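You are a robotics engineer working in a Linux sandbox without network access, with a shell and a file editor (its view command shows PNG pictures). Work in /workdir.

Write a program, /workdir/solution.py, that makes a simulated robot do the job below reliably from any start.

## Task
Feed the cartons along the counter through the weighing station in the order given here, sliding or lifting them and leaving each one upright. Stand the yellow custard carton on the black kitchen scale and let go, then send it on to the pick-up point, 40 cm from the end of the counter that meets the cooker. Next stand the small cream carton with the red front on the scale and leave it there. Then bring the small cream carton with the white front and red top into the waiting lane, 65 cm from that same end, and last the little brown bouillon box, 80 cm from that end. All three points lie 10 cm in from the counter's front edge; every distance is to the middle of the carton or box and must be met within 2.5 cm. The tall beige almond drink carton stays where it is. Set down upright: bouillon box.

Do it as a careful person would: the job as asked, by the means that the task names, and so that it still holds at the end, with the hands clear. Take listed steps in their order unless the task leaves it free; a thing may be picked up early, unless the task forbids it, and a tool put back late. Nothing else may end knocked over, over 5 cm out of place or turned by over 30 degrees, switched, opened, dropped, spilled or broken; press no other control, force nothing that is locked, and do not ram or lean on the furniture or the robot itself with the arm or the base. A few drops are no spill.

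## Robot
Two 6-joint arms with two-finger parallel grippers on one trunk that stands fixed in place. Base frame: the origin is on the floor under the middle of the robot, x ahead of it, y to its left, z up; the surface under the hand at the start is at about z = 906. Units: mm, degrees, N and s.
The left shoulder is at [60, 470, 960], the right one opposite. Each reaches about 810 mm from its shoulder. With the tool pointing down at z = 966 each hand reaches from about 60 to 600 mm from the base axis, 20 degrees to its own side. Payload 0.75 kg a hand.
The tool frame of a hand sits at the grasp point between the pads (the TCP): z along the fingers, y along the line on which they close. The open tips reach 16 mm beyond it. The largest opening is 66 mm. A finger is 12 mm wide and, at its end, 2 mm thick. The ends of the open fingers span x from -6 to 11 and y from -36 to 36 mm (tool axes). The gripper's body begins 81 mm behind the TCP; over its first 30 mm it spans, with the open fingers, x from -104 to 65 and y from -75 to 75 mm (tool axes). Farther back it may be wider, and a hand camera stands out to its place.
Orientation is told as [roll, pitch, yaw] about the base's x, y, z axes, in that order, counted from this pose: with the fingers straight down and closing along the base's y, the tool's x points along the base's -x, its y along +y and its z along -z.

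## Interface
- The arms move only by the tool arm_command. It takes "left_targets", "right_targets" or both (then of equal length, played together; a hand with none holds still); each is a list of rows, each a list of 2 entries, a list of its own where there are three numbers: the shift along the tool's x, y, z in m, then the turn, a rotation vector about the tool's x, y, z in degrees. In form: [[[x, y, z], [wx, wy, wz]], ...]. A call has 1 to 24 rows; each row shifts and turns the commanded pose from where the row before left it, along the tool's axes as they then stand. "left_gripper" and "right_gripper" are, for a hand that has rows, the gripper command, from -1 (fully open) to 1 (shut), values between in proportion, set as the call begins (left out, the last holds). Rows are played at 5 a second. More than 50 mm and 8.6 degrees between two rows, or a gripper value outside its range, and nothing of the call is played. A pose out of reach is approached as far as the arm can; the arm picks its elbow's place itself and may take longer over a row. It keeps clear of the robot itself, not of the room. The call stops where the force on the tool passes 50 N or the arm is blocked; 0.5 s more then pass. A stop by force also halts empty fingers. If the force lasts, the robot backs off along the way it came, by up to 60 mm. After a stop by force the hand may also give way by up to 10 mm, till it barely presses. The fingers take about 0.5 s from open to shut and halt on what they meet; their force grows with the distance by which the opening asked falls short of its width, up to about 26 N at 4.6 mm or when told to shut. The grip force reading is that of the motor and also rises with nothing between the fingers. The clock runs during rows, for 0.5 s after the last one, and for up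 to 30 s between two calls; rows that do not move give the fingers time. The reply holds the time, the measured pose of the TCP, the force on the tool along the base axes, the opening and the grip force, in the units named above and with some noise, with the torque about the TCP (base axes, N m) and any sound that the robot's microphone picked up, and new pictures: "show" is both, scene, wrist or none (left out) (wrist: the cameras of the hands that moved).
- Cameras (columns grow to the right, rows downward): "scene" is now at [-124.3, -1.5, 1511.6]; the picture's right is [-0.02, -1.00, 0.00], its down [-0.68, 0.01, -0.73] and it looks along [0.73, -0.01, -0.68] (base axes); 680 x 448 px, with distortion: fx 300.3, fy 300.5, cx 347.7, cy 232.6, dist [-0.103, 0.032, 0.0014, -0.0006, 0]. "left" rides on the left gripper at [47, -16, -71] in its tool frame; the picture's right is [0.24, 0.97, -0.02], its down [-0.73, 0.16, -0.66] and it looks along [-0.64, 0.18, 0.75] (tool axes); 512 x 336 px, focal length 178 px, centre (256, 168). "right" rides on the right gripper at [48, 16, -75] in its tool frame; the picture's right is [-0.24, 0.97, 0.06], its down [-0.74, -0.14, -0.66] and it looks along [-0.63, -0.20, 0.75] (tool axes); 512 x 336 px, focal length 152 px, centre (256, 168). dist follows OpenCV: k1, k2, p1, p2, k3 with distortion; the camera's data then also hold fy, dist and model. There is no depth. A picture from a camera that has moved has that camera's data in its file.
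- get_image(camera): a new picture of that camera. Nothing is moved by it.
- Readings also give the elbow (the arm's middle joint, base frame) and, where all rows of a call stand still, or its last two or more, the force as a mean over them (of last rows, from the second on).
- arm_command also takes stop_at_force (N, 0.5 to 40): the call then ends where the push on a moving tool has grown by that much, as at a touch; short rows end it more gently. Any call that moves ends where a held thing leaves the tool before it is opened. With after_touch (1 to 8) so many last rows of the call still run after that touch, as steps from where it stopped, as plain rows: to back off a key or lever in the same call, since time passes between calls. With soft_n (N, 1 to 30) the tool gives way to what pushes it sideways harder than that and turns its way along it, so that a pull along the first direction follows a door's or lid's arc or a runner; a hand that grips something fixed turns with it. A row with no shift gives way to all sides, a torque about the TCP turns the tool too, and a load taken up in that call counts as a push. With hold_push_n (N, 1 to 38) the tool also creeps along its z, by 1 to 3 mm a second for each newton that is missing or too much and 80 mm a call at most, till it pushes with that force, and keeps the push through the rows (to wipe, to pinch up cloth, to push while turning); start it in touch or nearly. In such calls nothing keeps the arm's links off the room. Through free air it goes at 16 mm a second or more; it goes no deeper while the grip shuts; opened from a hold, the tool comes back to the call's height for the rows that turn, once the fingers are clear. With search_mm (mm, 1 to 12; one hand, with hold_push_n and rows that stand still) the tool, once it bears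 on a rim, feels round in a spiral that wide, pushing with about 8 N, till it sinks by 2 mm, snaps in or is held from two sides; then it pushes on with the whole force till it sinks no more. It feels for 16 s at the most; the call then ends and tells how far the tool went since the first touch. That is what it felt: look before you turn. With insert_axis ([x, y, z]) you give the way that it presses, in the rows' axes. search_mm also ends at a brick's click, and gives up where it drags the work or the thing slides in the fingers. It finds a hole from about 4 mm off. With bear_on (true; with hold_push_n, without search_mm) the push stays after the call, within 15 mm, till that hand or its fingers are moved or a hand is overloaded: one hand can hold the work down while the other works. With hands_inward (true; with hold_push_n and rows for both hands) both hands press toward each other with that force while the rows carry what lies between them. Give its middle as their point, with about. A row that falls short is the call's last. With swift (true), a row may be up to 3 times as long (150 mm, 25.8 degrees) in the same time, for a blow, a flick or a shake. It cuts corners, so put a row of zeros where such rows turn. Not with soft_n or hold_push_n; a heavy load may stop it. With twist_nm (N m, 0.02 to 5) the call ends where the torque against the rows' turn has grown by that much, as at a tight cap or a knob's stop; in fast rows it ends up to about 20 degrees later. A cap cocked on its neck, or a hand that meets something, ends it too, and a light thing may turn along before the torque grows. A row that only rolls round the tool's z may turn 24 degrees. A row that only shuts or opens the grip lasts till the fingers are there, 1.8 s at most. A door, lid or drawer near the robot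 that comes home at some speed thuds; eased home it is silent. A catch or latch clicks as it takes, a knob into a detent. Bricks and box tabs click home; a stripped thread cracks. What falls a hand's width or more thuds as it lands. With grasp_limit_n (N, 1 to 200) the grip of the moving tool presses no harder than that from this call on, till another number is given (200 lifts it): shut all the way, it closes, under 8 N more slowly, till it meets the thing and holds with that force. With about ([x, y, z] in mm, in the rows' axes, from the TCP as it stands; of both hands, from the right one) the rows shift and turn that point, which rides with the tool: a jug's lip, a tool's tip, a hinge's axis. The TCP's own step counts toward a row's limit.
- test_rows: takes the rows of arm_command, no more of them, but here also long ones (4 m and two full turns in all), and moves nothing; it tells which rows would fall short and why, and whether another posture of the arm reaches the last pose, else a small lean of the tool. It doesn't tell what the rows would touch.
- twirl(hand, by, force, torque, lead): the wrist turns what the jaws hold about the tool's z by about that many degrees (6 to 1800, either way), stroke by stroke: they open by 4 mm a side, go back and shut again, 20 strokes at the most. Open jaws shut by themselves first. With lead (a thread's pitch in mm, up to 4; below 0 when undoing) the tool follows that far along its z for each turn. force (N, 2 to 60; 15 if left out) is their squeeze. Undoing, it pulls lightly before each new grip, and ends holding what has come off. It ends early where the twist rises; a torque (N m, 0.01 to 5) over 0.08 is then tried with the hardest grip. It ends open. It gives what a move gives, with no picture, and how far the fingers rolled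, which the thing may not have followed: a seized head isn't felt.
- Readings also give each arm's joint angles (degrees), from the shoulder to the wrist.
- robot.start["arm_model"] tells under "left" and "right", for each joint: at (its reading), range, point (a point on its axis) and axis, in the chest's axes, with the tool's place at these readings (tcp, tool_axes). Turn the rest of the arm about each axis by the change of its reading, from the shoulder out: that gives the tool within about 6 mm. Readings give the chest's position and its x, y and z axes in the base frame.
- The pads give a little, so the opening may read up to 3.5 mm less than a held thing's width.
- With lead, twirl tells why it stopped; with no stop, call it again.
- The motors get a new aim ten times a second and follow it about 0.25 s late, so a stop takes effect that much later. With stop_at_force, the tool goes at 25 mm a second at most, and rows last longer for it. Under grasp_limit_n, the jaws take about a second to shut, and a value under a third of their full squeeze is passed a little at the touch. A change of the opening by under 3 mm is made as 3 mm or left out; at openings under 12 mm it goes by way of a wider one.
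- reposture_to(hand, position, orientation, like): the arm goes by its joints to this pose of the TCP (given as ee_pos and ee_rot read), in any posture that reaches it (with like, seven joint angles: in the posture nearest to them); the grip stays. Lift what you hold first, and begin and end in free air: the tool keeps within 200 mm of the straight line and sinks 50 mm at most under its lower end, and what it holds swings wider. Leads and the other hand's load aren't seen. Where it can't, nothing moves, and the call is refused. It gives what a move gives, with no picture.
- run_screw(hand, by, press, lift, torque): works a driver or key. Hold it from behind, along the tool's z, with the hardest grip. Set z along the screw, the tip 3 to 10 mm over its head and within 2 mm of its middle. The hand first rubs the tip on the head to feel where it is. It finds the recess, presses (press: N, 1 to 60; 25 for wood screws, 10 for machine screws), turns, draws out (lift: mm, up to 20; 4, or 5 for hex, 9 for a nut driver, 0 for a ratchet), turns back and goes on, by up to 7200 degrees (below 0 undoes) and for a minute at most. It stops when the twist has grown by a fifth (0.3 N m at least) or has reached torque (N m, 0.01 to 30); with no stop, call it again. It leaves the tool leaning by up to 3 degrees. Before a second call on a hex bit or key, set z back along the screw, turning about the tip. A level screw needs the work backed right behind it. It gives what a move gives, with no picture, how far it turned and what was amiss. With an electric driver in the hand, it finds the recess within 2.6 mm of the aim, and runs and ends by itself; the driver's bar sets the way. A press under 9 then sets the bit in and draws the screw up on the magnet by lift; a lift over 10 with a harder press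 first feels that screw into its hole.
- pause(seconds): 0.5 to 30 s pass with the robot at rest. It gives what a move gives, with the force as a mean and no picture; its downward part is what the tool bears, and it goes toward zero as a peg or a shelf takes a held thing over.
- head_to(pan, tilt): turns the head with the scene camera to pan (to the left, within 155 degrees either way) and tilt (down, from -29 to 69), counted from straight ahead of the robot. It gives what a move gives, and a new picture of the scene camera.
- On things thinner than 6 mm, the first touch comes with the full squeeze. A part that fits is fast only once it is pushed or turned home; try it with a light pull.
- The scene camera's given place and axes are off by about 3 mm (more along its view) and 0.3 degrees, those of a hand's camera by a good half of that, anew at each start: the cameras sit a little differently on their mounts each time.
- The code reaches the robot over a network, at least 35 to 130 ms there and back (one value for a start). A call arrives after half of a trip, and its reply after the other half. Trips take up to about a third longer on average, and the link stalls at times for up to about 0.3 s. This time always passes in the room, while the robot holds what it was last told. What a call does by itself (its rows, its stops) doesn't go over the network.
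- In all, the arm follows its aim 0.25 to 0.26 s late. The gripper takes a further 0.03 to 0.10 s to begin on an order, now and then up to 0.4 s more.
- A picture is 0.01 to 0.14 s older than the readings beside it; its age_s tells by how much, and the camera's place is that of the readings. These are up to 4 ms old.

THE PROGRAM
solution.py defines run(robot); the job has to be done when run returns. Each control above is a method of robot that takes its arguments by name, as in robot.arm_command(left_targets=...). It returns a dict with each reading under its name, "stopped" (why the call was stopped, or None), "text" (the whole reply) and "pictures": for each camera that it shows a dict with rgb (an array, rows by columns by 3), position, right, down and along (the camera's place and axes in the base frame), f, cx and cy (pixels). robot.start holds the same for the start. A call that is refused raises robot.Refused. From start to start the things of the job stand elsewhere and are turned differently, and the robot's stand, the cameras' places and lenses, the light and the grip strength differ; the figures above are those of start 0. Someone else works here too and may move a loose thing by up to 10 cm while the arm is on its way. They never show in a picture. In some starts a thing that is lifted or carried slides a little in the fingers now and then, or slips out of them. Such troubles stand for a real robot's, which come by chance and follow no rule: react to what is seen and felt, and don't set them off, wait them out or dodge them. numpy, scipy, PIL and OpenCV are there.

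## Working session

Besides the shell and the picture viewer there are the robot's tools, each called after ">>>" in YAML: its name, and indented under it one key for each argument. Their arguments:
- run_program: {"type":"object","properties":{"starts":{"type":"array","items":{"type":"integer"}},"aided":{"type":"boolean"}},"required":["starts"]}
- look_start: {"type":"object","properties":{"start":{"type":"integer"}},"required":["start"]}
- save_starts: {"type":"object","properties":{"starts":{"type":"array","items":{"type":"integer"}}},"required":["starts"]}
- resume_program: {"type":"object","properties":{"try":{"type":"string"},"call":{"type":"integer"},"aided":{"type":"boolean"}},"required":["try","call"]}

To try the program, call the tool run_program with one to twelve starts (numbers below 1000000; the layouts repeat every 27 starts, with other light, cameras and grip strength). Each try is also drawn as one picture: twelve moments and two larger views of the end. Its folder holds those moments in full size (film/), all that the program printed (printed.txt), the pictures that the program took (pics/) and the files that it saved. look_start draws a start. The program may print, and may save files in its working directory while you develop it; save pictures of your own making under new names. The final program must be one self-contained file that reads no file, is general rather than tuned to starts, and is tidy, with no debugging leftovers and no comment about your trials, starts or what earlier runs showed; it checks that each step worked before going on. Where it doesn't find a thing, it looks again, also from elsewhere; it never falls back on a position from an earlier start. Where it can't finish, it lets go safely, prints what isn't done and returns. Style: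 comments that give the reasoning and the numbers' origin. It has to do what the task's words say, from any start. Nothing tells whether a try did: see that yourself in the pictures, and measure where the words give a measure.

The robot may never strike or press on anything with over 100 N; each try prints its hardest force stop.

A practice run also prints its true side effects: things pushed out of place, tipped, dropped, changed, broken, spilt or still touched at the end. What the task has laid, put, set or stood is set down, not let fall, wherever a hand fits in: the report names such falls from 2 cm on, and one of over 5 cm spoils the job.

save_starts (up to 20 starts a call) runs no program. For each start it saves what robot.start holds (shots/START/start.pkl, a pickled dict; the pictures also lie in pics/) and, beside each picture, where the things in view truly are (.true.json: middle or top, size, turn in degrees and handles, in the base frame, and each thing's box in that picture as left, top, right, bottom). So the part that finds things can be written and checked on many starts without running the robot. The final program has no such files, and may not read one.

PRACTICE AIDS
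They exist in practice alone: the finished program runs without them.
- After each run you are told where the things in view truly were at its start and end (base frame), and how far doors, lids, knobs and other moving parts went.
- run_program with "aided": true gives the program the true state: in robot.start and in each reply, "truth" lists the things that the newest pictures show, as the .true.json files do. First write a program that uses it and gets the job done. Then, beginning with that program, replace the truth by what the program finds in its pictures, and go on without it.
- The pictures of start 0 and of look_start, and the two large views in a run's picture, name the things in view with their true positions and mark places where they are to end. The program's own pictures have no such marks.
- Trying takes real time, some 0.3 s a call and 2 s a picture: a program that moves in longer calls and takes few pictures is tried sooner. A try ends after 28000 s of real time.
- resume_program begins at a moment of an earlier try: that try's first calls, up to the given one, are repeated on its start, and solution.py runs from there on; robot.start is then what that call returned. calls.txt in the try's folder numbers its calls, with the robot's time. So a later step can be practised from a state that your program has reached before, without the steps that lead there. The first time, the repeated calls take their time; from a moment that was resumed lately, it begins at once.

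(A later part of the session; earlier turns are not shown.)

View /workdir/tmp/m2.png

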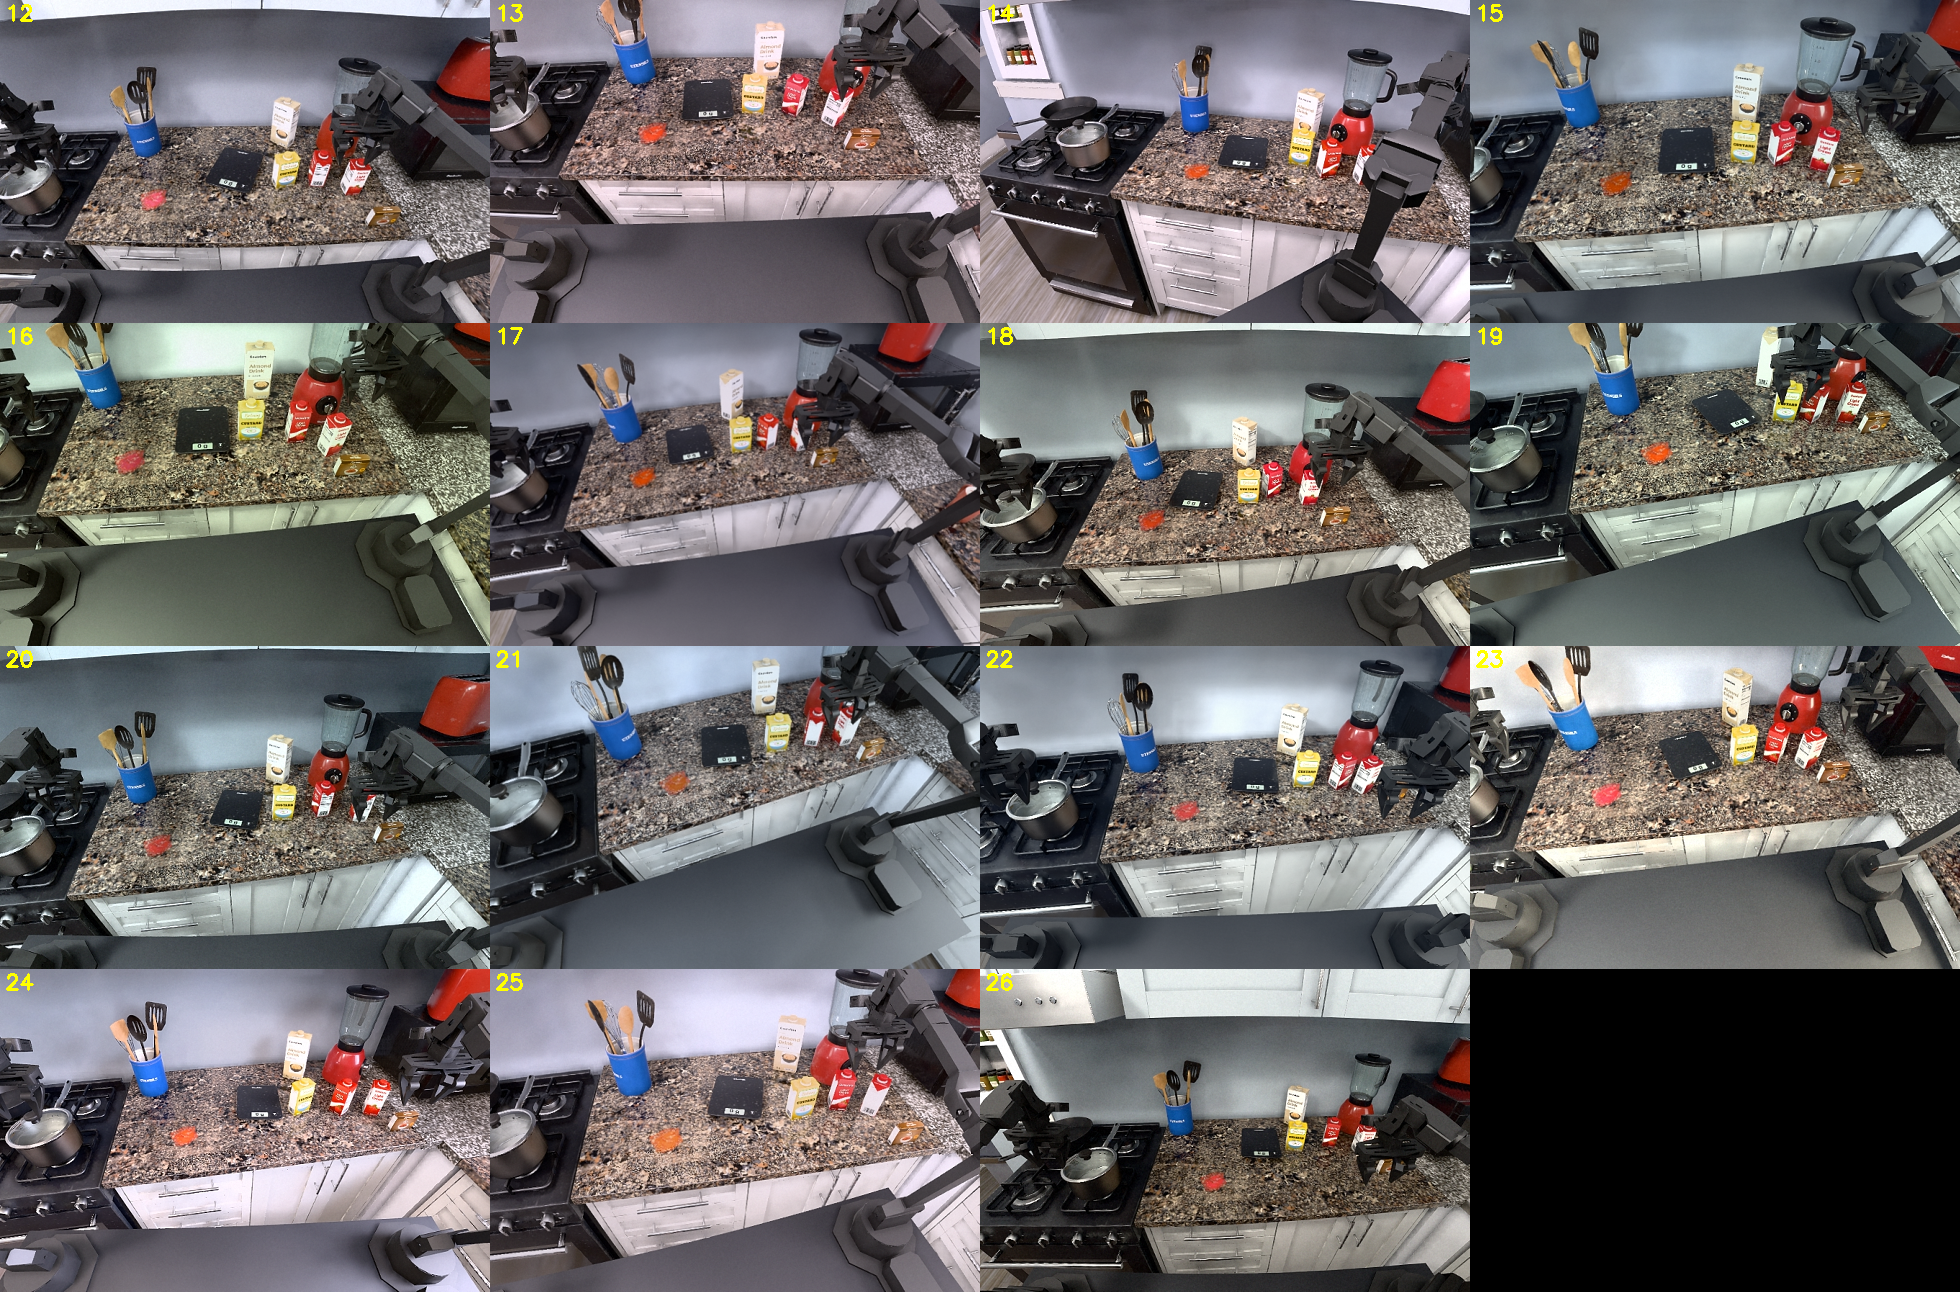

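>>> save_starts:
  starts: [27,28,29,54,1000,1001]

```text
shots/27: start.pkl, pics/000_scene.true.json, pics/000_right.true.json, pics/000_left.true.json
shots/28: start.pkl, pics/000_scene.true.json, pics/000_right.true.json, pics/000_left.true.json
shots/29: start.pkl, pics/000_scene.true.json, pics/000_right.true.json, pics/000_left.true.json
shots/54: start.pkl, pics/000_scene.true.json, pics/000_right.true.json, pics/000_left.true.json
shots/1000: start.pkl, pics/000_scene.true.json, pics/000_right.true.json, pics/000_left.true.json
shots/1001: start.pkl, pics/000_scene.true.json, pics/000_right.true.json, pics/000_left.true.json
```

```bash
cd /workdir; cat > tmp/tab2.py <<'E'
import json,pickle,numpy as np,glob,os
from scipy.spatial.transform import Rotation as Ro
np.set_printoptions(precision=2,suppress=True,linewidth=200)
R0=np.diag([-1.,1,-1])
ids=sorted(int(os.path.basename(d)) for d in glob.glob('shots/*'))
for i in ids:
    s=pickle.load(open(f'shots/{i}/start.pkl','rb'))
    T={}
    for c in ['scene','right','left']:
        for t in json.load(open(f'shots/{i}/pics/000_{c}.true.json'))['things']:
            T[(t['name'],tuple(t.get('centre',t.get('top'))))]=t
    L=list(T.values())
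    g=lambda n:[t for t in L if t['name']==n]
    SR=np.array([60,-470]);SL=np.array([60,470])
    d=lambda p,S:int(np.hypot(*(np.array(p[:2])-S)))
    o=f'{i:4d} '
    sc=g('kitchen scale pan')[0]['top'];cu=g('custard carton')[0]['centre'];cr=sorted([t['centre'] for t in g('light cream carton')],key=lambda p:-p[1]);bo=g('bouillon box')[0]['centre']
    o+=f'scale R{d(sc,SR)} L{d(sc,SL)} cust R{d(cu,SR)} L{d(cu,SL)} cr1 {d(cr[0],SR)} cr2 {d(cr[1],SR)} bo {d(bo,SR)} '
    if g('counter worktop'):
        c=g('counter worktop')[0];a=np.radians(c['yaw']);u=np.array([np.cos(a),np.sin(a)]);v=np.array([-u[1],u[0]])
        O=np.array(c['top'][:2])-536*u-298*v
        o+=' goals '+' '.join(f'R{d(O+k*u+100*v,SR)}' for k in(400,650,800))+f' L{d(O+400*u+100*v,SL)}'
        o+=' uv '+' '.join(str([int((np.array(p[:2])-O)@u),int((np.array(p[:2])-O)@v)]) for p in (sc,cu,cr[0],cr[1],bo)).replace(', ',',')
    p=s['pictures']['right'];R=Ro.from_euler('xyz',s['right_ee_rot'],degrees=True).as_matrix()@R0
    o+=f" cam {np.round(R.T@(p['position']-s['right_ee_pos'])).astype(int)} {R.T@p['along']} f{p['f']:.0f} {'D' if 'dist' in p else ''}"
    print(o)
print(set(k[0] for k in T))
E
python3 tmp/tab2.py
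```

```text
   0 scale R707 L721 cust R527 L785 cr1 473 cr2 426 bo 337  goals R674 R467 R371 L466 uv [536,322] [706,225] [837,230] [917,203] [977,121] cam [ 50  16 -74] [-0.63 -0.2   0.75] f152 
   1 scale R706 L761 cust R535 L831 cr1 511 cr2 437 bo 302  goals R585 R392 R316 L539 uv [465,355] [639,266] [742,285] [836,232] [889,102] cam [ 56  16 -72] [-0.5  -0.19  0.84] f186 
   2 scale R837 L744 cust R721 L833 cr1 665 cr2 600 bo 490  goals R674 R502 R437 L517 uv [449,368] [617,332] [741,319] [859,278] [919,172] cam [ 55  13 -71] [-0.63 -0.16  0.76] f169 
   3 scale R656 L989 cust R579 L1104 cr1 592 cr2 578 bo 517  goals R478 R424 R459 L783 uv [511,323] [684,252] [778,248] [861,203] [926,95] cam [ 50  20 -71] [-0.53 -0.16  0.83] f157 
   4 scale R765 L632 cust R595 L717 cr1 531 cr2 447 bo 301  goals R688 R499 R417 L456 uv [462,289] [639,212] [732,193] [881,158] [930,19] cam [ 52  13 -72] [-0.63 -0.21  0.75] f159 
   5 scale R695 L778 cust R552 L844 cr1 537 cr2 458 bo 322  goals R642 R452 R375 L519 uv [544,323] [695,247] [840,280] [929,210] [1003,67] cam [ 46  19 -69] [-0.59 -0.2   0.78] f186 
   6 scale R678 L761 cust R484 L832 cr1 416 cr2 372 bo 265  goals R594 R390 R302 L542 uv [475,330] [665,233] [805,223] [888,195] [924,91] cam [ 53  15 -73] [-0.55 -0.13  0.82] f154 
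   7 scale R549 L925 cust R451 L1055 cr1 471 cr2 467 bo 368  goals R411 R297 R317 L745 uv [474,311] [668,255] [806,259] [883,228] [935,75] cam [ 55  13 -72] [-0.55 -0.12  0.83] f151 
   8 scale R571 L1216 cust R464 L1216 cr1 425 cr2 444 bo 361  cam [ 53  15 -70] [-0.6  -0.1   0.79] f158 
   9 scale R600 L859 cust R463 L967 cr1 473 cr2 413 bo 296  goals R542 R361 R303 L607 uv [546,317] [734,248] [828,273] [965,198] [970,72] cam [ 48  19 -70] [-0.55 -0.16  0.82] f176 
  10 scale R727 L769 cust R600 L853 cr1 559 cr2 538 bo 383  goals R663 R490 R424 L522 uv [542,312] [699,250] [824,244] [953,232] [981,74] cam [ 49  17 -70] [-0.53 -0.13  0.84] f186 
  11 scale R674 L674 cust R526 L800 cr1 467 cr2 391 bo 268  goals R602 R415 R343 L532 uv [445,265] [637,226] [750,214] [876,164] [921,41] cam [ 51  14 -71] [-0.55 -0.18  0.82] f153 
  12 scale R655 L697 cust R485 L773 cr1 429 cr2 356 bo 206  goals R640 R426 R324 L459 uv [531,307] [696,223] [818,227] [933,182] [975,35] cam [ 44  14 -69] [-0.62 -0.11  0.78] f169 
  13 scale R767 L688 cust R614 L747 cr1 538 cr2 445 bo 312  cam [ 55  15 -72] [-0.54 -0.11  0.83] f156 
  14 scale R611 L1178 cust R500 L1236 cr1 431 cr2 429 bo 355  goals R441 R312 R316 L987 uv [389,310] [595,279] [686,225] [812,213] [871,115] cam [ 52  20 -71] [-0.63 -0.1   0.77] f178 
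  15 scale R702 L706 cust R545 L788 cr1 478 cr2 406 bo 316  goals R624 R436 R362 L538 uv [456,284] [626,215] [734,198] [853,158] [887,72] cam [ 49   8 -72] [-0.54 -0.14  0.83] f156 
  16 scale R685 L655 cust R546 L733 cr1 449 cr2 355 bo 251  goals R638 R427 R328 L479 uv [467,282] [617,235] [762,218] [860,158] [889,58] cam [ 47  15 -73] [-0.62 -0.1   0.78] f182 
  17 scale R789 L695 cust R610 L781 cr1 562 cr2 498 bo 374  goals R658 R480 R411 L532 uv [416,309] [613,231] [716,230] [843,200] [890,82] cam [ 54  10 -70] [-0.59 -0.15  0.79] f167 
  18 scale R731 L669 cust R542 L741 cr1 510 cr2 407 bo 273  goals R616 R408 R314 L514 uv [401,305] [589,227] [679,256] [812,207] [863,83] cam [ 49   7 -69] [-0.59 -0.1   0.8 ] f172 
  19 scale R578 L964 cust R461 L1077 cr1 449 cr2 463 bo 423  goals R439 R319 R327 L758 uv [487,321] [685,246] [775,230] [899,207] [956,129] cam [ 48   8 -69] [-0.59 -0.09  0.8 ] f184 
  20 scale R738 L745 cust R601 L820 cr1 558 cr2 502 bo 379  goals R673 R503 R439 L509 uv [534,305] [685,231] [835,229] [968,179] [1004,50] cam [ 50  13 -71] [-0.51 -0.12  0.85] f164 
  21 scale R568 L839 cust R433 L936 cr1 411 cr2 407 bo 325  goals R453 R342 R351 L706 uv [453,272] [614,186] [751,170] [865,135] [895,23] cam [ 57  15 -74] [-0.57 -0.13  0.81] f159 
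  22 scale R731 L871 cust R603 L955 cr1 570 cr2 545 bo 492  goals R598 R473 R451 L647 uv [511,323] [675,241] [806,219] [888,185] [960,111] cam [ 56  15 -75] [-0.64 -0.17  0.75] f176 
  23 scale R684 L711 cust R529 L812 cr1 478 cr2 420 bo 325  goals R635 R432 R340 L484 uv [510,314] [692,255] [804,250] [911,216] [962,123] cam [ 49  18 -70] [-0.64 -0.17  0.75] f172 
  24 scale R699 L832 cust R577 L907 cr1 533 cr2 529 bo 443  goals R606 R467 R435 L602 uv [536,303] [681,224] [835,198] [962,176] [1014,64] cam [ 52  15 -71] [-0.54 -0.12  0.83] f183 
  25 scale R583 L918 cust R409 L985 cr1 428 cr2 418 bo 302  goals R457 R315 R305 L711 uv [487,322] [660,199] [805,223] [908,184] [936,33] cam [ 46  14 -71] [-0.61 -0.1   0.79] f183 
  26 scale R726 L885 cust R630 L964 cr1 626 cr2 581 bo 461  goals R514 R389 R379 L672 uv [451,385] [597,334] [766,350] [887,289] [928,150] cam [ 48  11 -69] [-0.58 -0.15  0.8 ] f165 
  27 scale R707 L721 cust R527 L785 cr1 473 cr2 426 bo 337  goals R674 R467 R371 L466 uv [536,322] [706,225] [837,230] [917,203] [977,121] cam [ 55  13 -73] [-0.53 -0.21  0.82] f168 
  28 scale R706 L761 cust R535 L831 cr1 511 cr2 437 bo 302  goals R585 R392 R317 L539 uv [465,354] [639,265] [742,284] [836,231] [889,101] cam [ 47  15 -69] [-0.54 -0.15  0.83] f167 
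  29 scale R837 L744 cust R721 L833 cr1 665 cr2 600 bo 490  goals R674 R502 R437 L517 uv [449,368] [617,332] [740,319] [859,278] [919,172] cam [ 55  12 -71] [-0.52 -0.16  0.84] f172 
  54 scale R707 L721 cust R527 L785 cr1 473 cr2 426 bo 337  goals R674 R467 R371 L466 uv [536,322] [706,225] [837,230] [917,203] [977,121] cam [ 54  20 -75] [-0.53 -0.11  0.84] f147 
1000 scale R706 L761 cust R535 L831 cr1 511 cr2 437 bo 302  goals R585 R392 R317 L539 uv [465,354] [639,265] [742,284] [836,231] [889,101] cam [ 54  17 -71] [-0.6  -0.11  0.79] f168 
1001 scale R837 L744 cust R721 L833 cr1 665 cr2 600 bo 490  goals R674 R502 R437 L517 uv [449,368] [617,332] [741,319] [859,278] [919,172] cam [ 54  10 -69] [-0.54 -0.15  0.83] f157 
{'kitchen scale pan', 'slotted spoon', 'wooden spatula', 'whisk', 'bouillon box', 'cooker oven dial', 'saucepan lid', 'utensil crock', 'saucepan', 'lid', 'turner', 'wooden spoon', 'counter worktop', 'custard carton', 'light cream carton'}
```

```bash
cd /workdir; cat > tmp/common.py <<'E'
import json,pickle,numpy as np,cv2,glob,os
from scipy.spatial.transform import Rotation as Ro
np.set_printoptions(precision=2,suppress=True,linewidth=200)
R0=np.diag([-1.,1,-1])
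def load(i):
    s=pickle.load(open(f'/workdir/shots/{i}/start.pkl','rb'))
    T={}
    for c in ['scene','right','left']:
        for t in json.load(open(f'/workdir/shots/{i}/pics/000_{c}.true.json'))['things']:
            T[(t['name'],tuple(t.get('centre',t.get('top'))))]=t
    return s,list(T.values())
def proj(p,X):
    X=np.asarray(X,float)
    R=np.array([p['right'],p['down'],p['along']])
    c=(X-np.asarray(p['position']))@R.T
    x=c[...,0]/c[...,2];y=c[...,1]/c[...,2]
    if 'dist' in p:
        k1,k2,p1,p2,k3=p['dist'];r=x*x+y*y;g=1+r*(k1+r*(k2+r*k3))
        x,y=x*g+2*p1*x*y+p2*(r+2*x*x),y*g+p1*(r+2*y*y)+2*p2*x*y
    return np.stack([p['f']*x+p['cx'],p.get('fy',p['f'])*y+p['cy']],-1)
E
cat > tmp/rect.py <<'E'
import sys; sys.path.insert(0,'tmp')
from common import *
out=[]
for i in [0,1,3]:
    s,T=load(i);p=s['pictures']['scene']
    c=[t for t in T if t['name']=='counter worktop'][0];a=np.radians(c['yaw']);u=np.array([np.cos(a),np.sin(a),0]);v=np.array([-u[1],u[0],0])
    O=np.array(c['top'])-536*u-298*v
    U,V=np.meshgrid(np.arange(-150,1250,1.0),np.arange(330,-100,-1.0))
    uv=proj(p,O+U[...,None]*u+V[...,None]*v).astype(np.float32)
    im=cv2.remap(p['rgb'][...,::-1],uv[...,0],uv[...,1],cv2.INTER_CUBIC).copy()
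    for x in range(0,1072,60): cv2.line(im,(150+x,330),(150+x+10,330),(0,255,0),1)
    for y in range(0,330,40):
        cv2.line(im,(150,330-y),(150,330-y-10),(0,255,0),1);cv2.line(im,(150+1072,330-y),(150+1072,330-y-10),(0,255,0),1)
    out.append(im)
cv2.imwrite('tmp/r.png',np.vstack(out))
E
python3 tmp/rect.py
```

```text
(no output)
```

View /workdir/tmp/r.png

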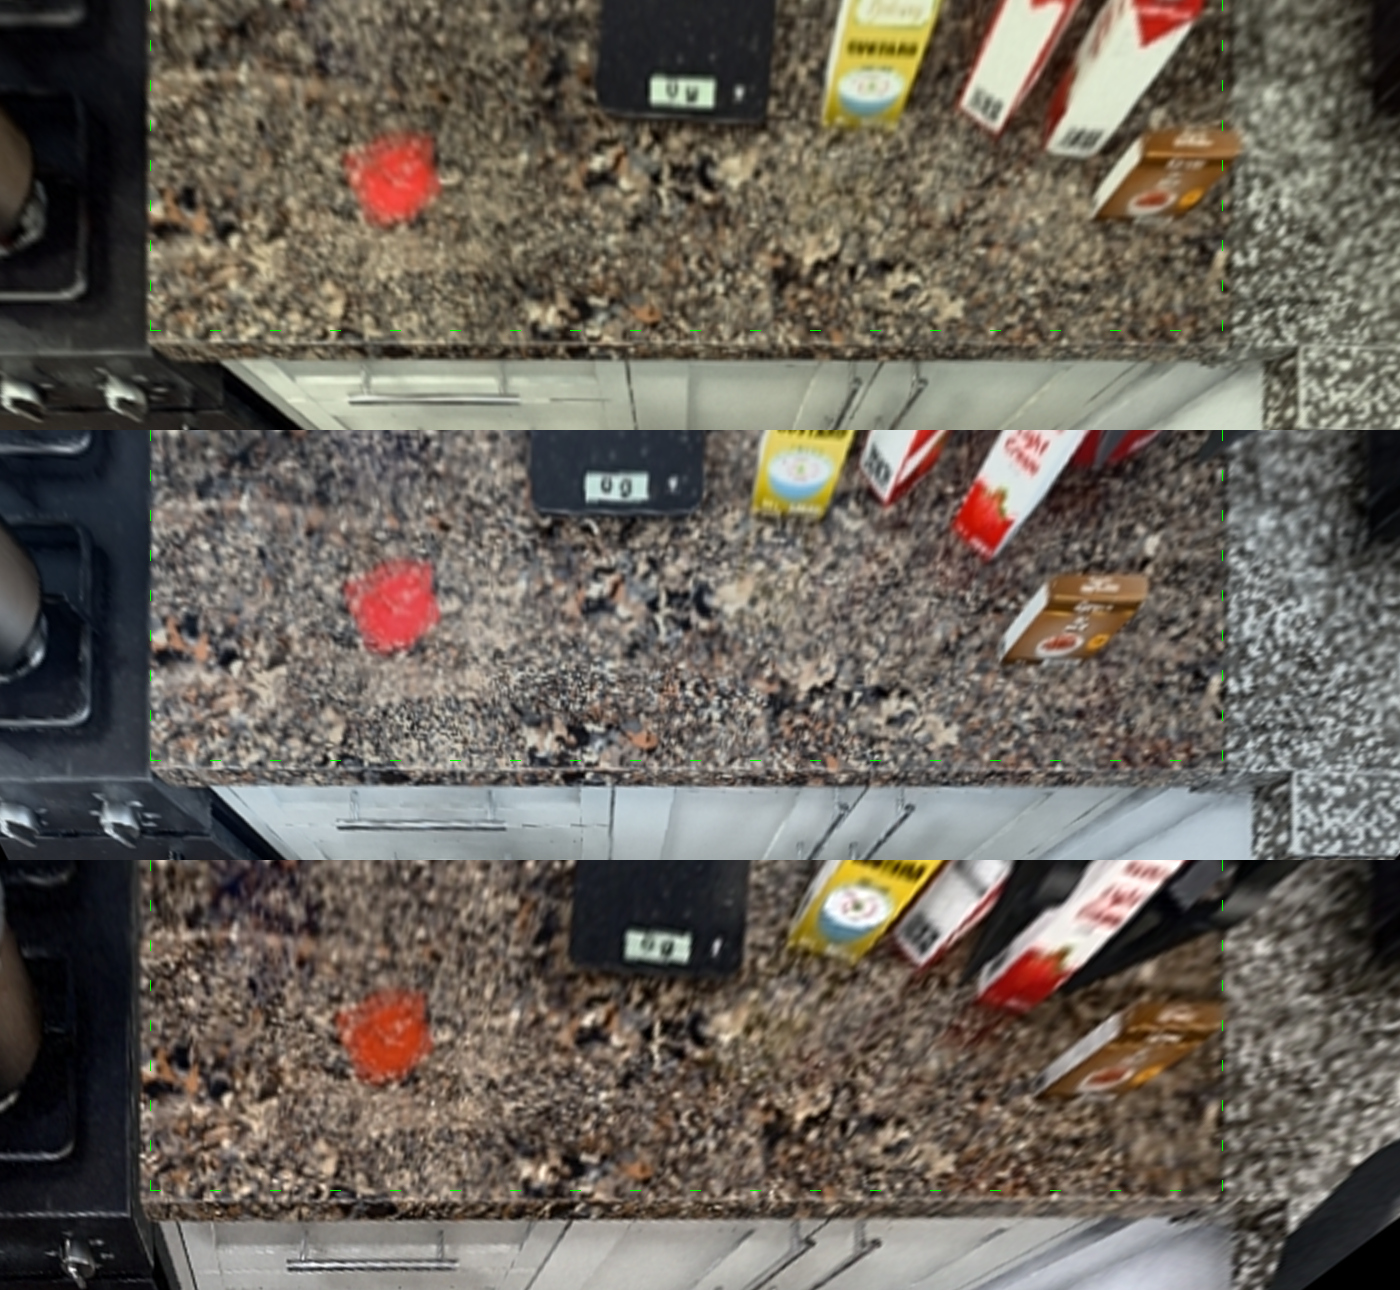

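>>> look_start:
  start: 2

```text
time: 0.0
left_ee_pos: [284.1, 62.6, 1126.9]
left_ee_rot: [0.7, 0.3, 0.0]
left_wrist_force: [-2.2, 2.9, -2.8]
left_torque: [-0.06, -0.02, 0.01]
left_finger_gap: 66.0
left_grasp_force: 0.0
left_joint angles: [61.2, 29.6, 0.0, 33.6, 0.0, 117.6, 61.1]
left_elbow: [156.0, 295.0, 1191.1]
right_ee_pos: [293.7, -198.3, 1128.0]
right_ee_rot: [-0.5, 0.4, 0.1]
right_wrist_force: [-0.1, -0.4, -0.4]
right_torque: [0.02, -0.03, 0.01]
right_finger_gap: 66.0
right_grasp_force: 0.0
right_joint angles: [49.3, 1.9, 0.0, 74.7, 0.0, 104.2, 49.2]
right_elbow: [104.9, -417.9, 1258.1]
chest position: [-0.0, -0.1, 960.0]
chest axes: [[1.0, -0.0002, 0.0], [0.0002, 1.0, 0.0], [0.0, 0.0, 1.0]]
head pan, tilt: [-1.8, 46.4]
pictures: runs/004_start2/pics/000_scene.png, runs/004_start2/pics/000_right.png, runs/004_start2/pics/000_left.png
```

```bash
cd /workdir; python3 -c "
import cv2
im=cv2.imread('runs/004_start2/pics/000_scene.png');print(im.shape)
cv2.imwrite('tmp/r.png',cv2.resize(im[100:300,200:680],None,fx=2.5,fy=2.5,interpolation=cv2.INTER_CUBIC))"; ls runs/004_start2 runs/004_start2/pics runs
```

```text
(448, 680, 3)
runs:
004_start2

runs/004_start2:
pics

runs/004_start2/pics:
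000_left.json
000_left.png
000_right.json
000_right.png
000_scene.json
000_scene.png
```

View /workdir/tmp/r.png

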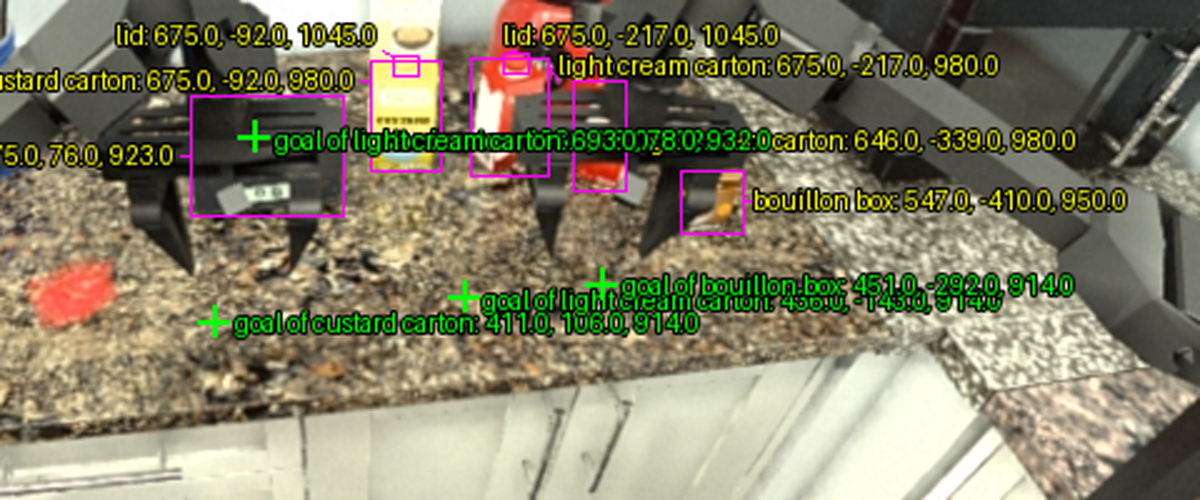

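```bash
cd /workdir; cat > tmp/exlib.py <<'E'
import numpy as np, pickle
from scipy.spatial.transform import Rotation as Ro
np.set_printoptions(precision=1,suppress=True,linewidth=200)
R0=np.diag([-1.,1,-1])
def rot_of(rpy): return Ro.from_euler('xyz',rpy,degrees=True).as_matrix()@R0
def rpy_of(R): return Ro.from_matrix(R@R0).as_euler('xyz',degrees=True)
def ori(az,tilt,flip=False):
    return Ro.from_euler('ZYZ',[az,-tilt,180 if flip else 0],degrees=True).as_matrix()@R0
LOG=[]
class Arm:
    def __init__(s,robot,side):
        s.r=robot;s.side=side;s.last=robot.start
        s.p=np.array(robot.start[side+'_ee_pos'],float);s.R=rot_of(robot.start[side+'_ee_rot'])
    def go(s,p,R=None,step=40,astep=8,still=2,tag='',**kw):
        p=np.array(p,float);R=s.R if R is None else R
        w=Ro.from_matrix(s.R.T@R).as_rotvec()
        n=max(1,int(np.ceil(max(np.linalg.norm(p-s.p)/step,np.degrees(np.linalg.norm(w))/astep))))
        rows=[];Rk=s.R
        for k in range(n):
            rows.append([list(Rk.T@(p-s.p)/n/1000),list(np.degrees(w)/n)])
            Rk=Rk@Ro.from_rotvec(w/n).as_matrix()
        rows+=[[[0,0,0],[0,0,0]]]*still
        while rows:
            k=dict(kw)
            if len(rows)>24: k.pop('show',None)
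            r=s.r.arm_command(**{s.side+'_targets':rows[:24]},**k);rows=rows[24:]
        s.p=p;s.R=R;s.last=r
        m=np.array(r[s.side+'_ee_pos']);Rm=rot_of(r[s.side+'_ee_rot'])
        print(tag,f"t={r['time']:.1f}",'cmd',p,'err',m-p,'rerr',np.degrees(Ro.from_matrix(Rm@R.T).as_rotvec()),'F',r[s.side+'_wrist_force'],'q',r[s.side+'_joint angles'],'gap',r[s.side+'_finger_gap'],r[s.side+'_grasp_force'],r['stopped'])
        LOG.append((tag,r))
        return r
def dump(): pickle.dump(LOG,open('log.pkl','wb'))
E
cat tmp/exlib.py > solution.py; cat >> solution.py <<'E'
def run(robot):
    LOG.append(('start',robot.start))
    a=Arm(robot,'right')
    r=a.go([200,-560,1150],ori(-20,0),show='both',tag='park');print(r['text']);print(r.keys())
    r=robot.head_to(pan=-20,tilt=45);LOG.append(('head',r));print(r['text'])
    for tag,p,az,t in [('a',[350,-300,1150],0,0),('b',[400,-310,1100],0,0),('c',[430,-310,1090],0,20),('d',[430,-310,1070],0,45),('e',[440,-200,1070],20,45),('f',[450,-180,1080],20,20),('g',[520,-60,1080],40,45),('h',[598,-10,1060],40,55),('i',[370,120,1080],60,45),('j',[360,-120,1080],30,10),('k',[340,-440,1080],0,0),('l',[420,-390,1080],10,30)]:
        a.go(p,ori(az,t),show='both',tag=tag)
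    a.go(a.p,tag='still');a.go(a.p,tag='still');a.go(a.p,tag='still')
    print(robot.test_rows(right_targets=[[[0,0,0.5],[0,0,0]]]))
    dump()
E
```

```text
(no output)
```

>>> run_program:
  starts: [0]
  aided: true

```text
start 0: the program ran to its end; ended at 31 s after 18 calls; force stops 0; side effects: none; picture: runs/005_start0/film.png
truly, at the start (base frame, mm): custard carton middle [501.0, -180.0, 972.0], turned -93.0 degrees; kitchen scale pan top [598.0, -10.0, 923.0], turned -94.0 degrees; counter worktop top [573.0, -10.0, 906.0], turned -90.0 degrees; light cream carton middle [506.0, -311.0, 972.0], turned -34.0 degrees; light cream carton middle [479.0, -391.0, 972.0], turned -8.0 degrees; bouillon box middle [397.0, -451.0, 941.0], turned -90.0 degrees; lid middle [479.0, -391.0, 1036.0], turned -8.0 degrees; lid middle [506.0, -311.0, 1036.0], turned -34.0 degrees; saucepan lid middle [412.0, 700.0, 1041.0], turned 0.0 degrees; lid middle [501.0, -180.0, 1036.0], turned -93.0 degrees; saucepan middle [496.0, 700.0, 974.0], turned 0.0 degrees; blender speed dial middle [625.0, -361.0, 990.0], turned to 0.0 degrees (shut 0.0, open 120.0); cooker oven dial middle [249.0, 619.0, 828.0], turned to 0.0 degrees (shut 0.0, open 260.0); blender jug middle [688.0, -434.0, 1158.0], turned -124.0 degrees; blender lid middle [702.0, -413.0, 1268.0], turned -124.0 degrees; wooden spatula middle [699.0, 417.0, 1063.0], turned 159.0 degrees
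truly, at the end (base frame, mm): custard carton middle [501.0, -180.0, 972.0], turned -93.0 degrees; kitchen scale pan top [598.0, -10.0, 923.0], turned -94.0 degrees; counter worktop top [573.0, -10.0, 906.0], turned -90.0 degrees; light cream carton middle [506.0, -311.0, 972.0], turned -34.0 degrees; light cream carton middle [479.0, -391.0, 972.0], turned -8.0 degrees; bouillon box middle [397.0, -451.0, 941.0], turned -90.0 degrees; lid middle [479.0, -391.0, 1036.0], turned -8.0 degrees; lid middle [506.0, -311.0, 1036.0], turned -34.0 degrees; blender speed dial middle [625.0, -361.0, 990.0], turned to 0.0 degrees (shut 0.0, open 120.0); lid middle [501.0, -180.0, 1036.0], turned -93.0 degrees; blender jug middle [688.0, -434.0, 1158.0], turned -124.0 degrees; saucepan lid middle [412.0, 700.0, 1041.0], turned 0.0 degrees; blender middle [702.0, -413.0, 980.0], turned -124.0 degrees; saucepan middle [496.0, 700.0, 974.0], turned 0.0 degrees; blender lid middle [702.0, -413.0, 1268.0], turned -124.0 degrees; lid middle [749.0, -243.0, 1106.0], turned -79.0 degrees
truly, parts that move: blender speed dial turns from 0 (shut) to 120 (open) degrees: 0 at the start, 0 to 0 on the way, 0 at the end; cooker oven dial turns from 0 (shut) to 260 (open) degrees: 0 at the start, 0 to 0 on the way, 0 at the end; microwave door turns from 0 (shut) to 100 (open) degrees: 0 at the start, 0 to 0 on the way, 0 at the end; cooker front right knob turns from 0 (shut) to 160 (open) degrees: 0 at the start, 0 to 0 on the way, 0 at the end; kitchen scale tare button slides from 0 (shut) to 2 (open) mm: -0 at the start, -0 to -0 on the way, -0 at the end; top counter drawer slides from 0 (shut) to 475 (open) mm: 0 at the start, 0 to 0 on the way, 0 at the end
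 in reach', 'every row is in reach': '', 'truth': [{'name': 'custard carton', 'centre': [501.0, -180.0, 972.0], 'size': [75.0, 47.0, 133.0], 'yaw': -93.0, 'tilt': 0, 'foot_top_z': [905.0, 1038.0]}, {'name': 'kitchen scale pan', 'top': [598.0, -10.0, 923.0], 'size': [146.0, 140.0], 'yaw': -94.0}, {'name': 'counter worktop', 'top': [573.0, -10.0, 906.0], 'size': [1072.0, 596.0], 'yaw': -90.0}, {'name': 'light cream carton', 'centre': [506.0, -311.0, 972.0], 'size': [57.0, 57.0, 133.0], 'yaw': -34.0, 'tilt': 0, 'foot_top_z': [905.0, 1038.0]}, {'name': 'light cream carton', 'centre': [479.0, -391.0, 972.0], 'size': [57.0, 57.0, 133.0], 'yaw': -8.0, 'tilt': 0, 'foot_top_z': [905.0, 1038.0]}, {'name': 'bouillon box', 'centre': [397.0, -451.0, 941.0], 'size': [88.0, 24.0, 72.0], 'yaw': -90.0, 'tilt': 0, 'foot_top_z': [905.0, 977.0]}, {'name': 'lid', 'centre': [479.0, -391.0, 1036.0], 'size': [27.0, 27.0, 11.0], 'yaw': -8.0, 'tilt': 0, 'foot_top_z': [1031.0, 1042.0]}, {'name': 'lid', 'centre': [506.0, -311.0, 1036.0], 'size': [27.0, 27.0, 11.0], 'yaw': -34.0, 'tilt': 0, 'foot_top_z': [1031.0, 1042.0]}, {'name': 'blender speed dial', 'centre': [625.0, -361.0, 990.0], 'handles': [[626.0, -362.0, 990.0]], 'moves': 'turns', 'axis': [0.83, -0.56, -0.06], 'pivot': [634.0, -368.0, 989.0], 'now': 0.0, 'shut_open': [0.0, 120.0]}, {'name': 'lid', 'centre': [501.0, -180.0, 1036.0], 'size': [27.0, 27.0, 11.0], 'yaw': -93.0, 'tilt': 0, 'foot_top_z': [1031.0, 1042.0]}, {'name': 'blender jug', 'centre': [688.0, -434.0, 1158.0], 'size': [190.0, 136.0, 205.0], 'yaw': -124.0, 'tilt': 0, 'foot_top_z': [1055.0, 1261.0], 'handles': [[641.0, -503.0, 1183.0]]}, {'name': 'saucepan lid', 'centre': [412.0, 700.0, 1041.0], 'size': [180.0, 180.0, 58.0], 'yaw': 0.0, 'tilt': 0, 'foot_top_z': [1012.0, 1070.0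], 'handles': [[412.0, 700.0, 1064.0]]}, {'name': 'blender', 'centre': [702.0, -413.0, 980.0], 'size': [170.0, 170.0, 150.0], 'yaw': -124.0, 'tilt': 0, 'foot_top_z': [905.0, 1055.0]}, {'name': 'saucepan', 'centre': [496.0, 700.0, 974.0], 'size': [344.0, 178.0, 97.0], 'yaw': 0.0, 'tilt': 0, 'foot_top_z': [925.0, 1023.0], 'handles': [[605.0, 701.0, 1011.0]]}, {'name': 'blender lid', 'centre': [702.0, -413.0, 1268.0], 'size': [148.0, 144.0, 39.0], 'yaw': -124.0, 'tilt': 0, 'foot_top_z': [1248.0, 1287.0], 'handles': [[702.0, -413.0, 1281.0]]}, {'name': 'lid', 'centre': [749.0, -243.0, 1106.0], 'size': [27.0, 27.0, 11.0], 'yaw': -79.0, 'tilt': 0, 'foot_top_z': [1101.0, 1112.0]}], 'pictures': {}}
```

```bash
cd /workdir; ls runs/005_start0 runs/005_start0/pics | head -30; cut -c1-420 runs/005_start0/printed.txt | grep -v "^left_\|^truth" ; cat runs/005_start0/calls.txt | head -5 | cut -c1-200
python3 - <<'E'
import pickle,cv2,numpy as np
L=pickle.load(open('runs/005_start0/log.pkl','rb'))
ims=[]
for t,r in L:
    if len(t)==1:
        im=r['pictures']['right']['rgb'][::-1,::-1,::-1].copy();cv2.putText(im,t,(5,20),0,0.7,(0,255,255),2);ims.append(im)
cv2.imwrite('tmp/r.png',np.vstack([np.hstack(ims[k:k+3]) for k in range(0,12,3)]))
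E
```

```text
runs/005_start0:
calls.txt
film
film.png
log.pkl
pics
printed.txt
solution.py

runs/005_start0/pics:
000_left.json
000_left.png
000_right.json
000_right.png
000_scene.json
000_scene.png
001_right.json
001_right.png
001_scene.json
001_scene.png
002_scene.json
002_scene.png
003_right.json
003_right.png
003_scene.json
003_scene.png
004_right.json
004_right.png
004_scene.json
004_scene.png
park t=2.0 cmd [ 200. -560. 1150.] err [ 1.3 -2.4 -1.4] rerr [ 0.6 -0.4  0. ] F [9.5, -3.6, 8.9] q [-34.0, -32.9, 0.0, 102.6, 0.8, 110.3, -13.8] gap 65.9 0.0 None
time: 2.0
right_ee_pos: [201.3, -562.4, 1148.6]
right_ee_rot: [0.7, -0.2, -20.0]
right_wrist_force: [9.5, -3.6, 8.9]
right_mean force: [7.69, -4.42, 8.21]
right_torque: [-0.27, -0.23, -0.06]
right_finger_gap: 65.9
right_grasp_force: 0.0
right_joint angles: [-34.0, -32.9, 0.0, 102.6, 0.8, 110.3, -13.8]
right_elbow: [-34.0, -406.9, 1244.1]
right joints allow a turn about the tool's z of: [180.0, -160.0]
chest position: [0.1, -0.1, 960.1]
chest axes: [[1.0, 0.0, 0.0], [0.0, 1.0, 0.0], [0.0, 0.0, 1.0]]
head pan, tilt: [-1.1, 43.2]
dict_keys(['stopped', 'text', 'time', 'left_ee_pos', 'left_ee_rot', 'left_wrist_force', 'left_mean force', 'left_torque', 'left_finger_gap', 'left_grasp_force', 'left_joint angles', 'left_elbow', 'right_ee_pos', 'right_ee_rot', 'right_wrist_force', 'right_mean force', 'right_torque', 'right_finger_gap', 'right_grasp_force', 'right_joint angles', 'right_elbow', "right joints allow a turn about the tool's z of", 'chest
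time: 3.3
right_ee_pos: [201.3, -562.4, 1148.6]
right_ee_rot: [0.7, -0.2, -20.0]
right_wrist_force: [9.1, -3.9, 9.6]
right_torque: [-0.27, -0.26, -0.04]
right_finger_gap: 65.9
right_grasp_force: 0.1
right_joint angles: [-34.0, -32.9, 0.0, 102.6, 0.8, 110.3, -13.8]
right_elbow: [-34.0, -406.9, 1244.1]
chest position: [0.1, -0.1, 960.1]
chest axes: [[1.0, 0.0, 0.0], [0.0, 1.0, 0.0], [0.0, 0.0, 1.0]]
head pan, tilt: [-19.9, 45.0]
a t=5.9 cmd [ 350. -300. 1150.] err [-1.  -0.8 -0.3] rerr [-0.  -0.2 -0.1] F [-11.8, -7.6, -14.4] q [30.4, -2.3, 0.0, 75.4, -0.1, 106.8, 30.4] gap 65.9 0.1 None
b t=7.3 cmd [ 400. -310. 1100.] err [-0.8  0.9  4.8] rerr [ 0.2 -0.7 -0.2] F [1.7, 1.1, 8.1] q [25.4, 3.3, 0.0, 77.4, -0.1, 98.6, 25.5] gap 65.9 0.0 None
c t=8.9 cmd [ 430. -310. 1090.] err [ 2.6  2.  -6.4] rerr [-0.7  1.2 -0.1] F [14.6, 6.9, 8.1] q [28.0, -1.9, 0.0, 89.8, -9.6, 75.9, 29.0] gap 65.9 0.0 None
d t=10.7 cmd [ 430. -310. 1070.] err [ 2.   0.6 -6. ] rerr [-0.6  0.7 -0.3] F [12.2, 7.8, 5.0] q [35.0, -13.2, 0.0, 114.5, -34.6, 45.9, 52.1] gap 65.9 0.1 None
e t=12.3 cmd [ 440. -200. 1070.] err [-2.5 -2.1 -2.4] rerr [-0.5  0.  -0.2] F [-10.5, -9.0, -5.2] q [42.2, -4.7, 0.0, 105.1, -25.2, 40.0, 35.7] gap 65.9 0.0 None
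f t=14.1 cmd [ 450. -180. 1080.] err [-2.6 -0.1 -1.1] rerr [-0.4 -0.2  0. ] F [-15.3, -12.0, -9.9] q [39.7, 12.0, 0.0, 73.2, -7.2, 76.2, 20.1] gap 65.9 0.0 None
g t=15.9 cmd [ 520.  -60. 1080.] err [-0.4 -2.5 -3.5] rerr [-0.8  0.5 -0.3] F [-16.0, -14.8, -7.2] q [42.2, 23.8, 0.0, 64.3, -2.5, 47.9, 3.2] gap 65.9 0.1 None
h t=17.7 cmd [ 598.  -10. 1060.] err [-1.5  0.  -5.2] rerr [-0.8  0.5 -0. ] F [-23.2, -19.8, -8.8] q [40.8, 42.5, 0.0, 41.6, -1.2, 41.9, 1.1] gap 65.9 0.1 None
i t=20.1 cmd [ 370.  120. 1080.] err [ 1.6 -0.2 -7.8] rerr [-0.8 -0.4 -0.2] F [-12.1, -26.9, -11.9] q [63.0, 38.4, 0.0, 40.8, -3.2, 56.6, 3.4] gap 65.9 0.1 None
j t=22.5 cmd [ 360. -120. 1080.] err [  2.6   5.4 -12.9] rerr [-1.3  0.4  0.3] F [11.2, 15.9, 5.3] q [51.3, 16.1, 0.0, 67.6, -4.1, 88.3, 20.8] gap 65.9 0.0 None
k t=25.4 cmd [ 340. -440. 1080.] err [ 4.   0.7 -3.4] rerr [-0.   0.2  0.1] F [13.0, 2.1, 5.1] q [6.2, -13.7, 0.0, 101.7, 0.1, 92.3, 6.1] gap 65.9 0.1 None
l t=27.1 cmd [ 420. -390. 1080.] err [ 3.   0.5 -4.7] rerr [-0.1  1.  -0.4] F [11.4, 1.0, 5.9] q [13.4, -15.8, 0.0, 108.6, -2.1, 58.3, 4.4] gap 65.9 0.1 None
still t=28.4 cmd [ 420. -390. 1080.] err [ 3.   0.5 -4.7] rerr [-0.1  1.  -0.4] F [11.4, 1.7, 6.1] q [13.4, -15.8, 0.0, 108.6, -2.1, 58.3, 4.4] gap 65.9 0.0 None
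still t=29.6 cmd [ 420. -390. 1080.] err [ 3.   0.5 -4.7] rerr [-0.1  1.  -0.4] F [10.2, 1.2, 6.6] q [13.4, -15.8, 0.0, 108.6, -2.1, 58.3, 4.4] gap 65.9 0.0 None
still t=30.8 cmd [ 420. -390. 1080.] err [ 3.   0.5 -4.7] rerr [-0.1  1.  -0.4] F [10.5, 1.6, 5.6] q [13.4, -15.8, 0.0, 108.6, -2.1, 58.3, 4.4] gap 65.9 0.1 None
{'stopped': None, 'text': 'every row is in reach', 'every row is in reach': '', 'truth': [{'name': 'custard carton', 'centre': [501.0, -180.0, 972.0], 'size': [75.0, 47.0, 133.0], 'yaw': -93.0, 'tilt': 0, 'foot_top_z': [905.0, 1038.0]}, {'name': 'kitchen scale pan', 'top': [598.0, -10.0, 923.0], 'size': [146.0, 140.0], 'yaw': -94.0}, {'name': 'counter worktop', 'top': [573.0, -10.0, 906.0], 'size': [1072.0, 596.0], '
1 2.0 s arm_command
2 3.3 s head_to
3 5.9 s arm_command
4 7.3 s arm_command
5 8.9 s arm_command
```

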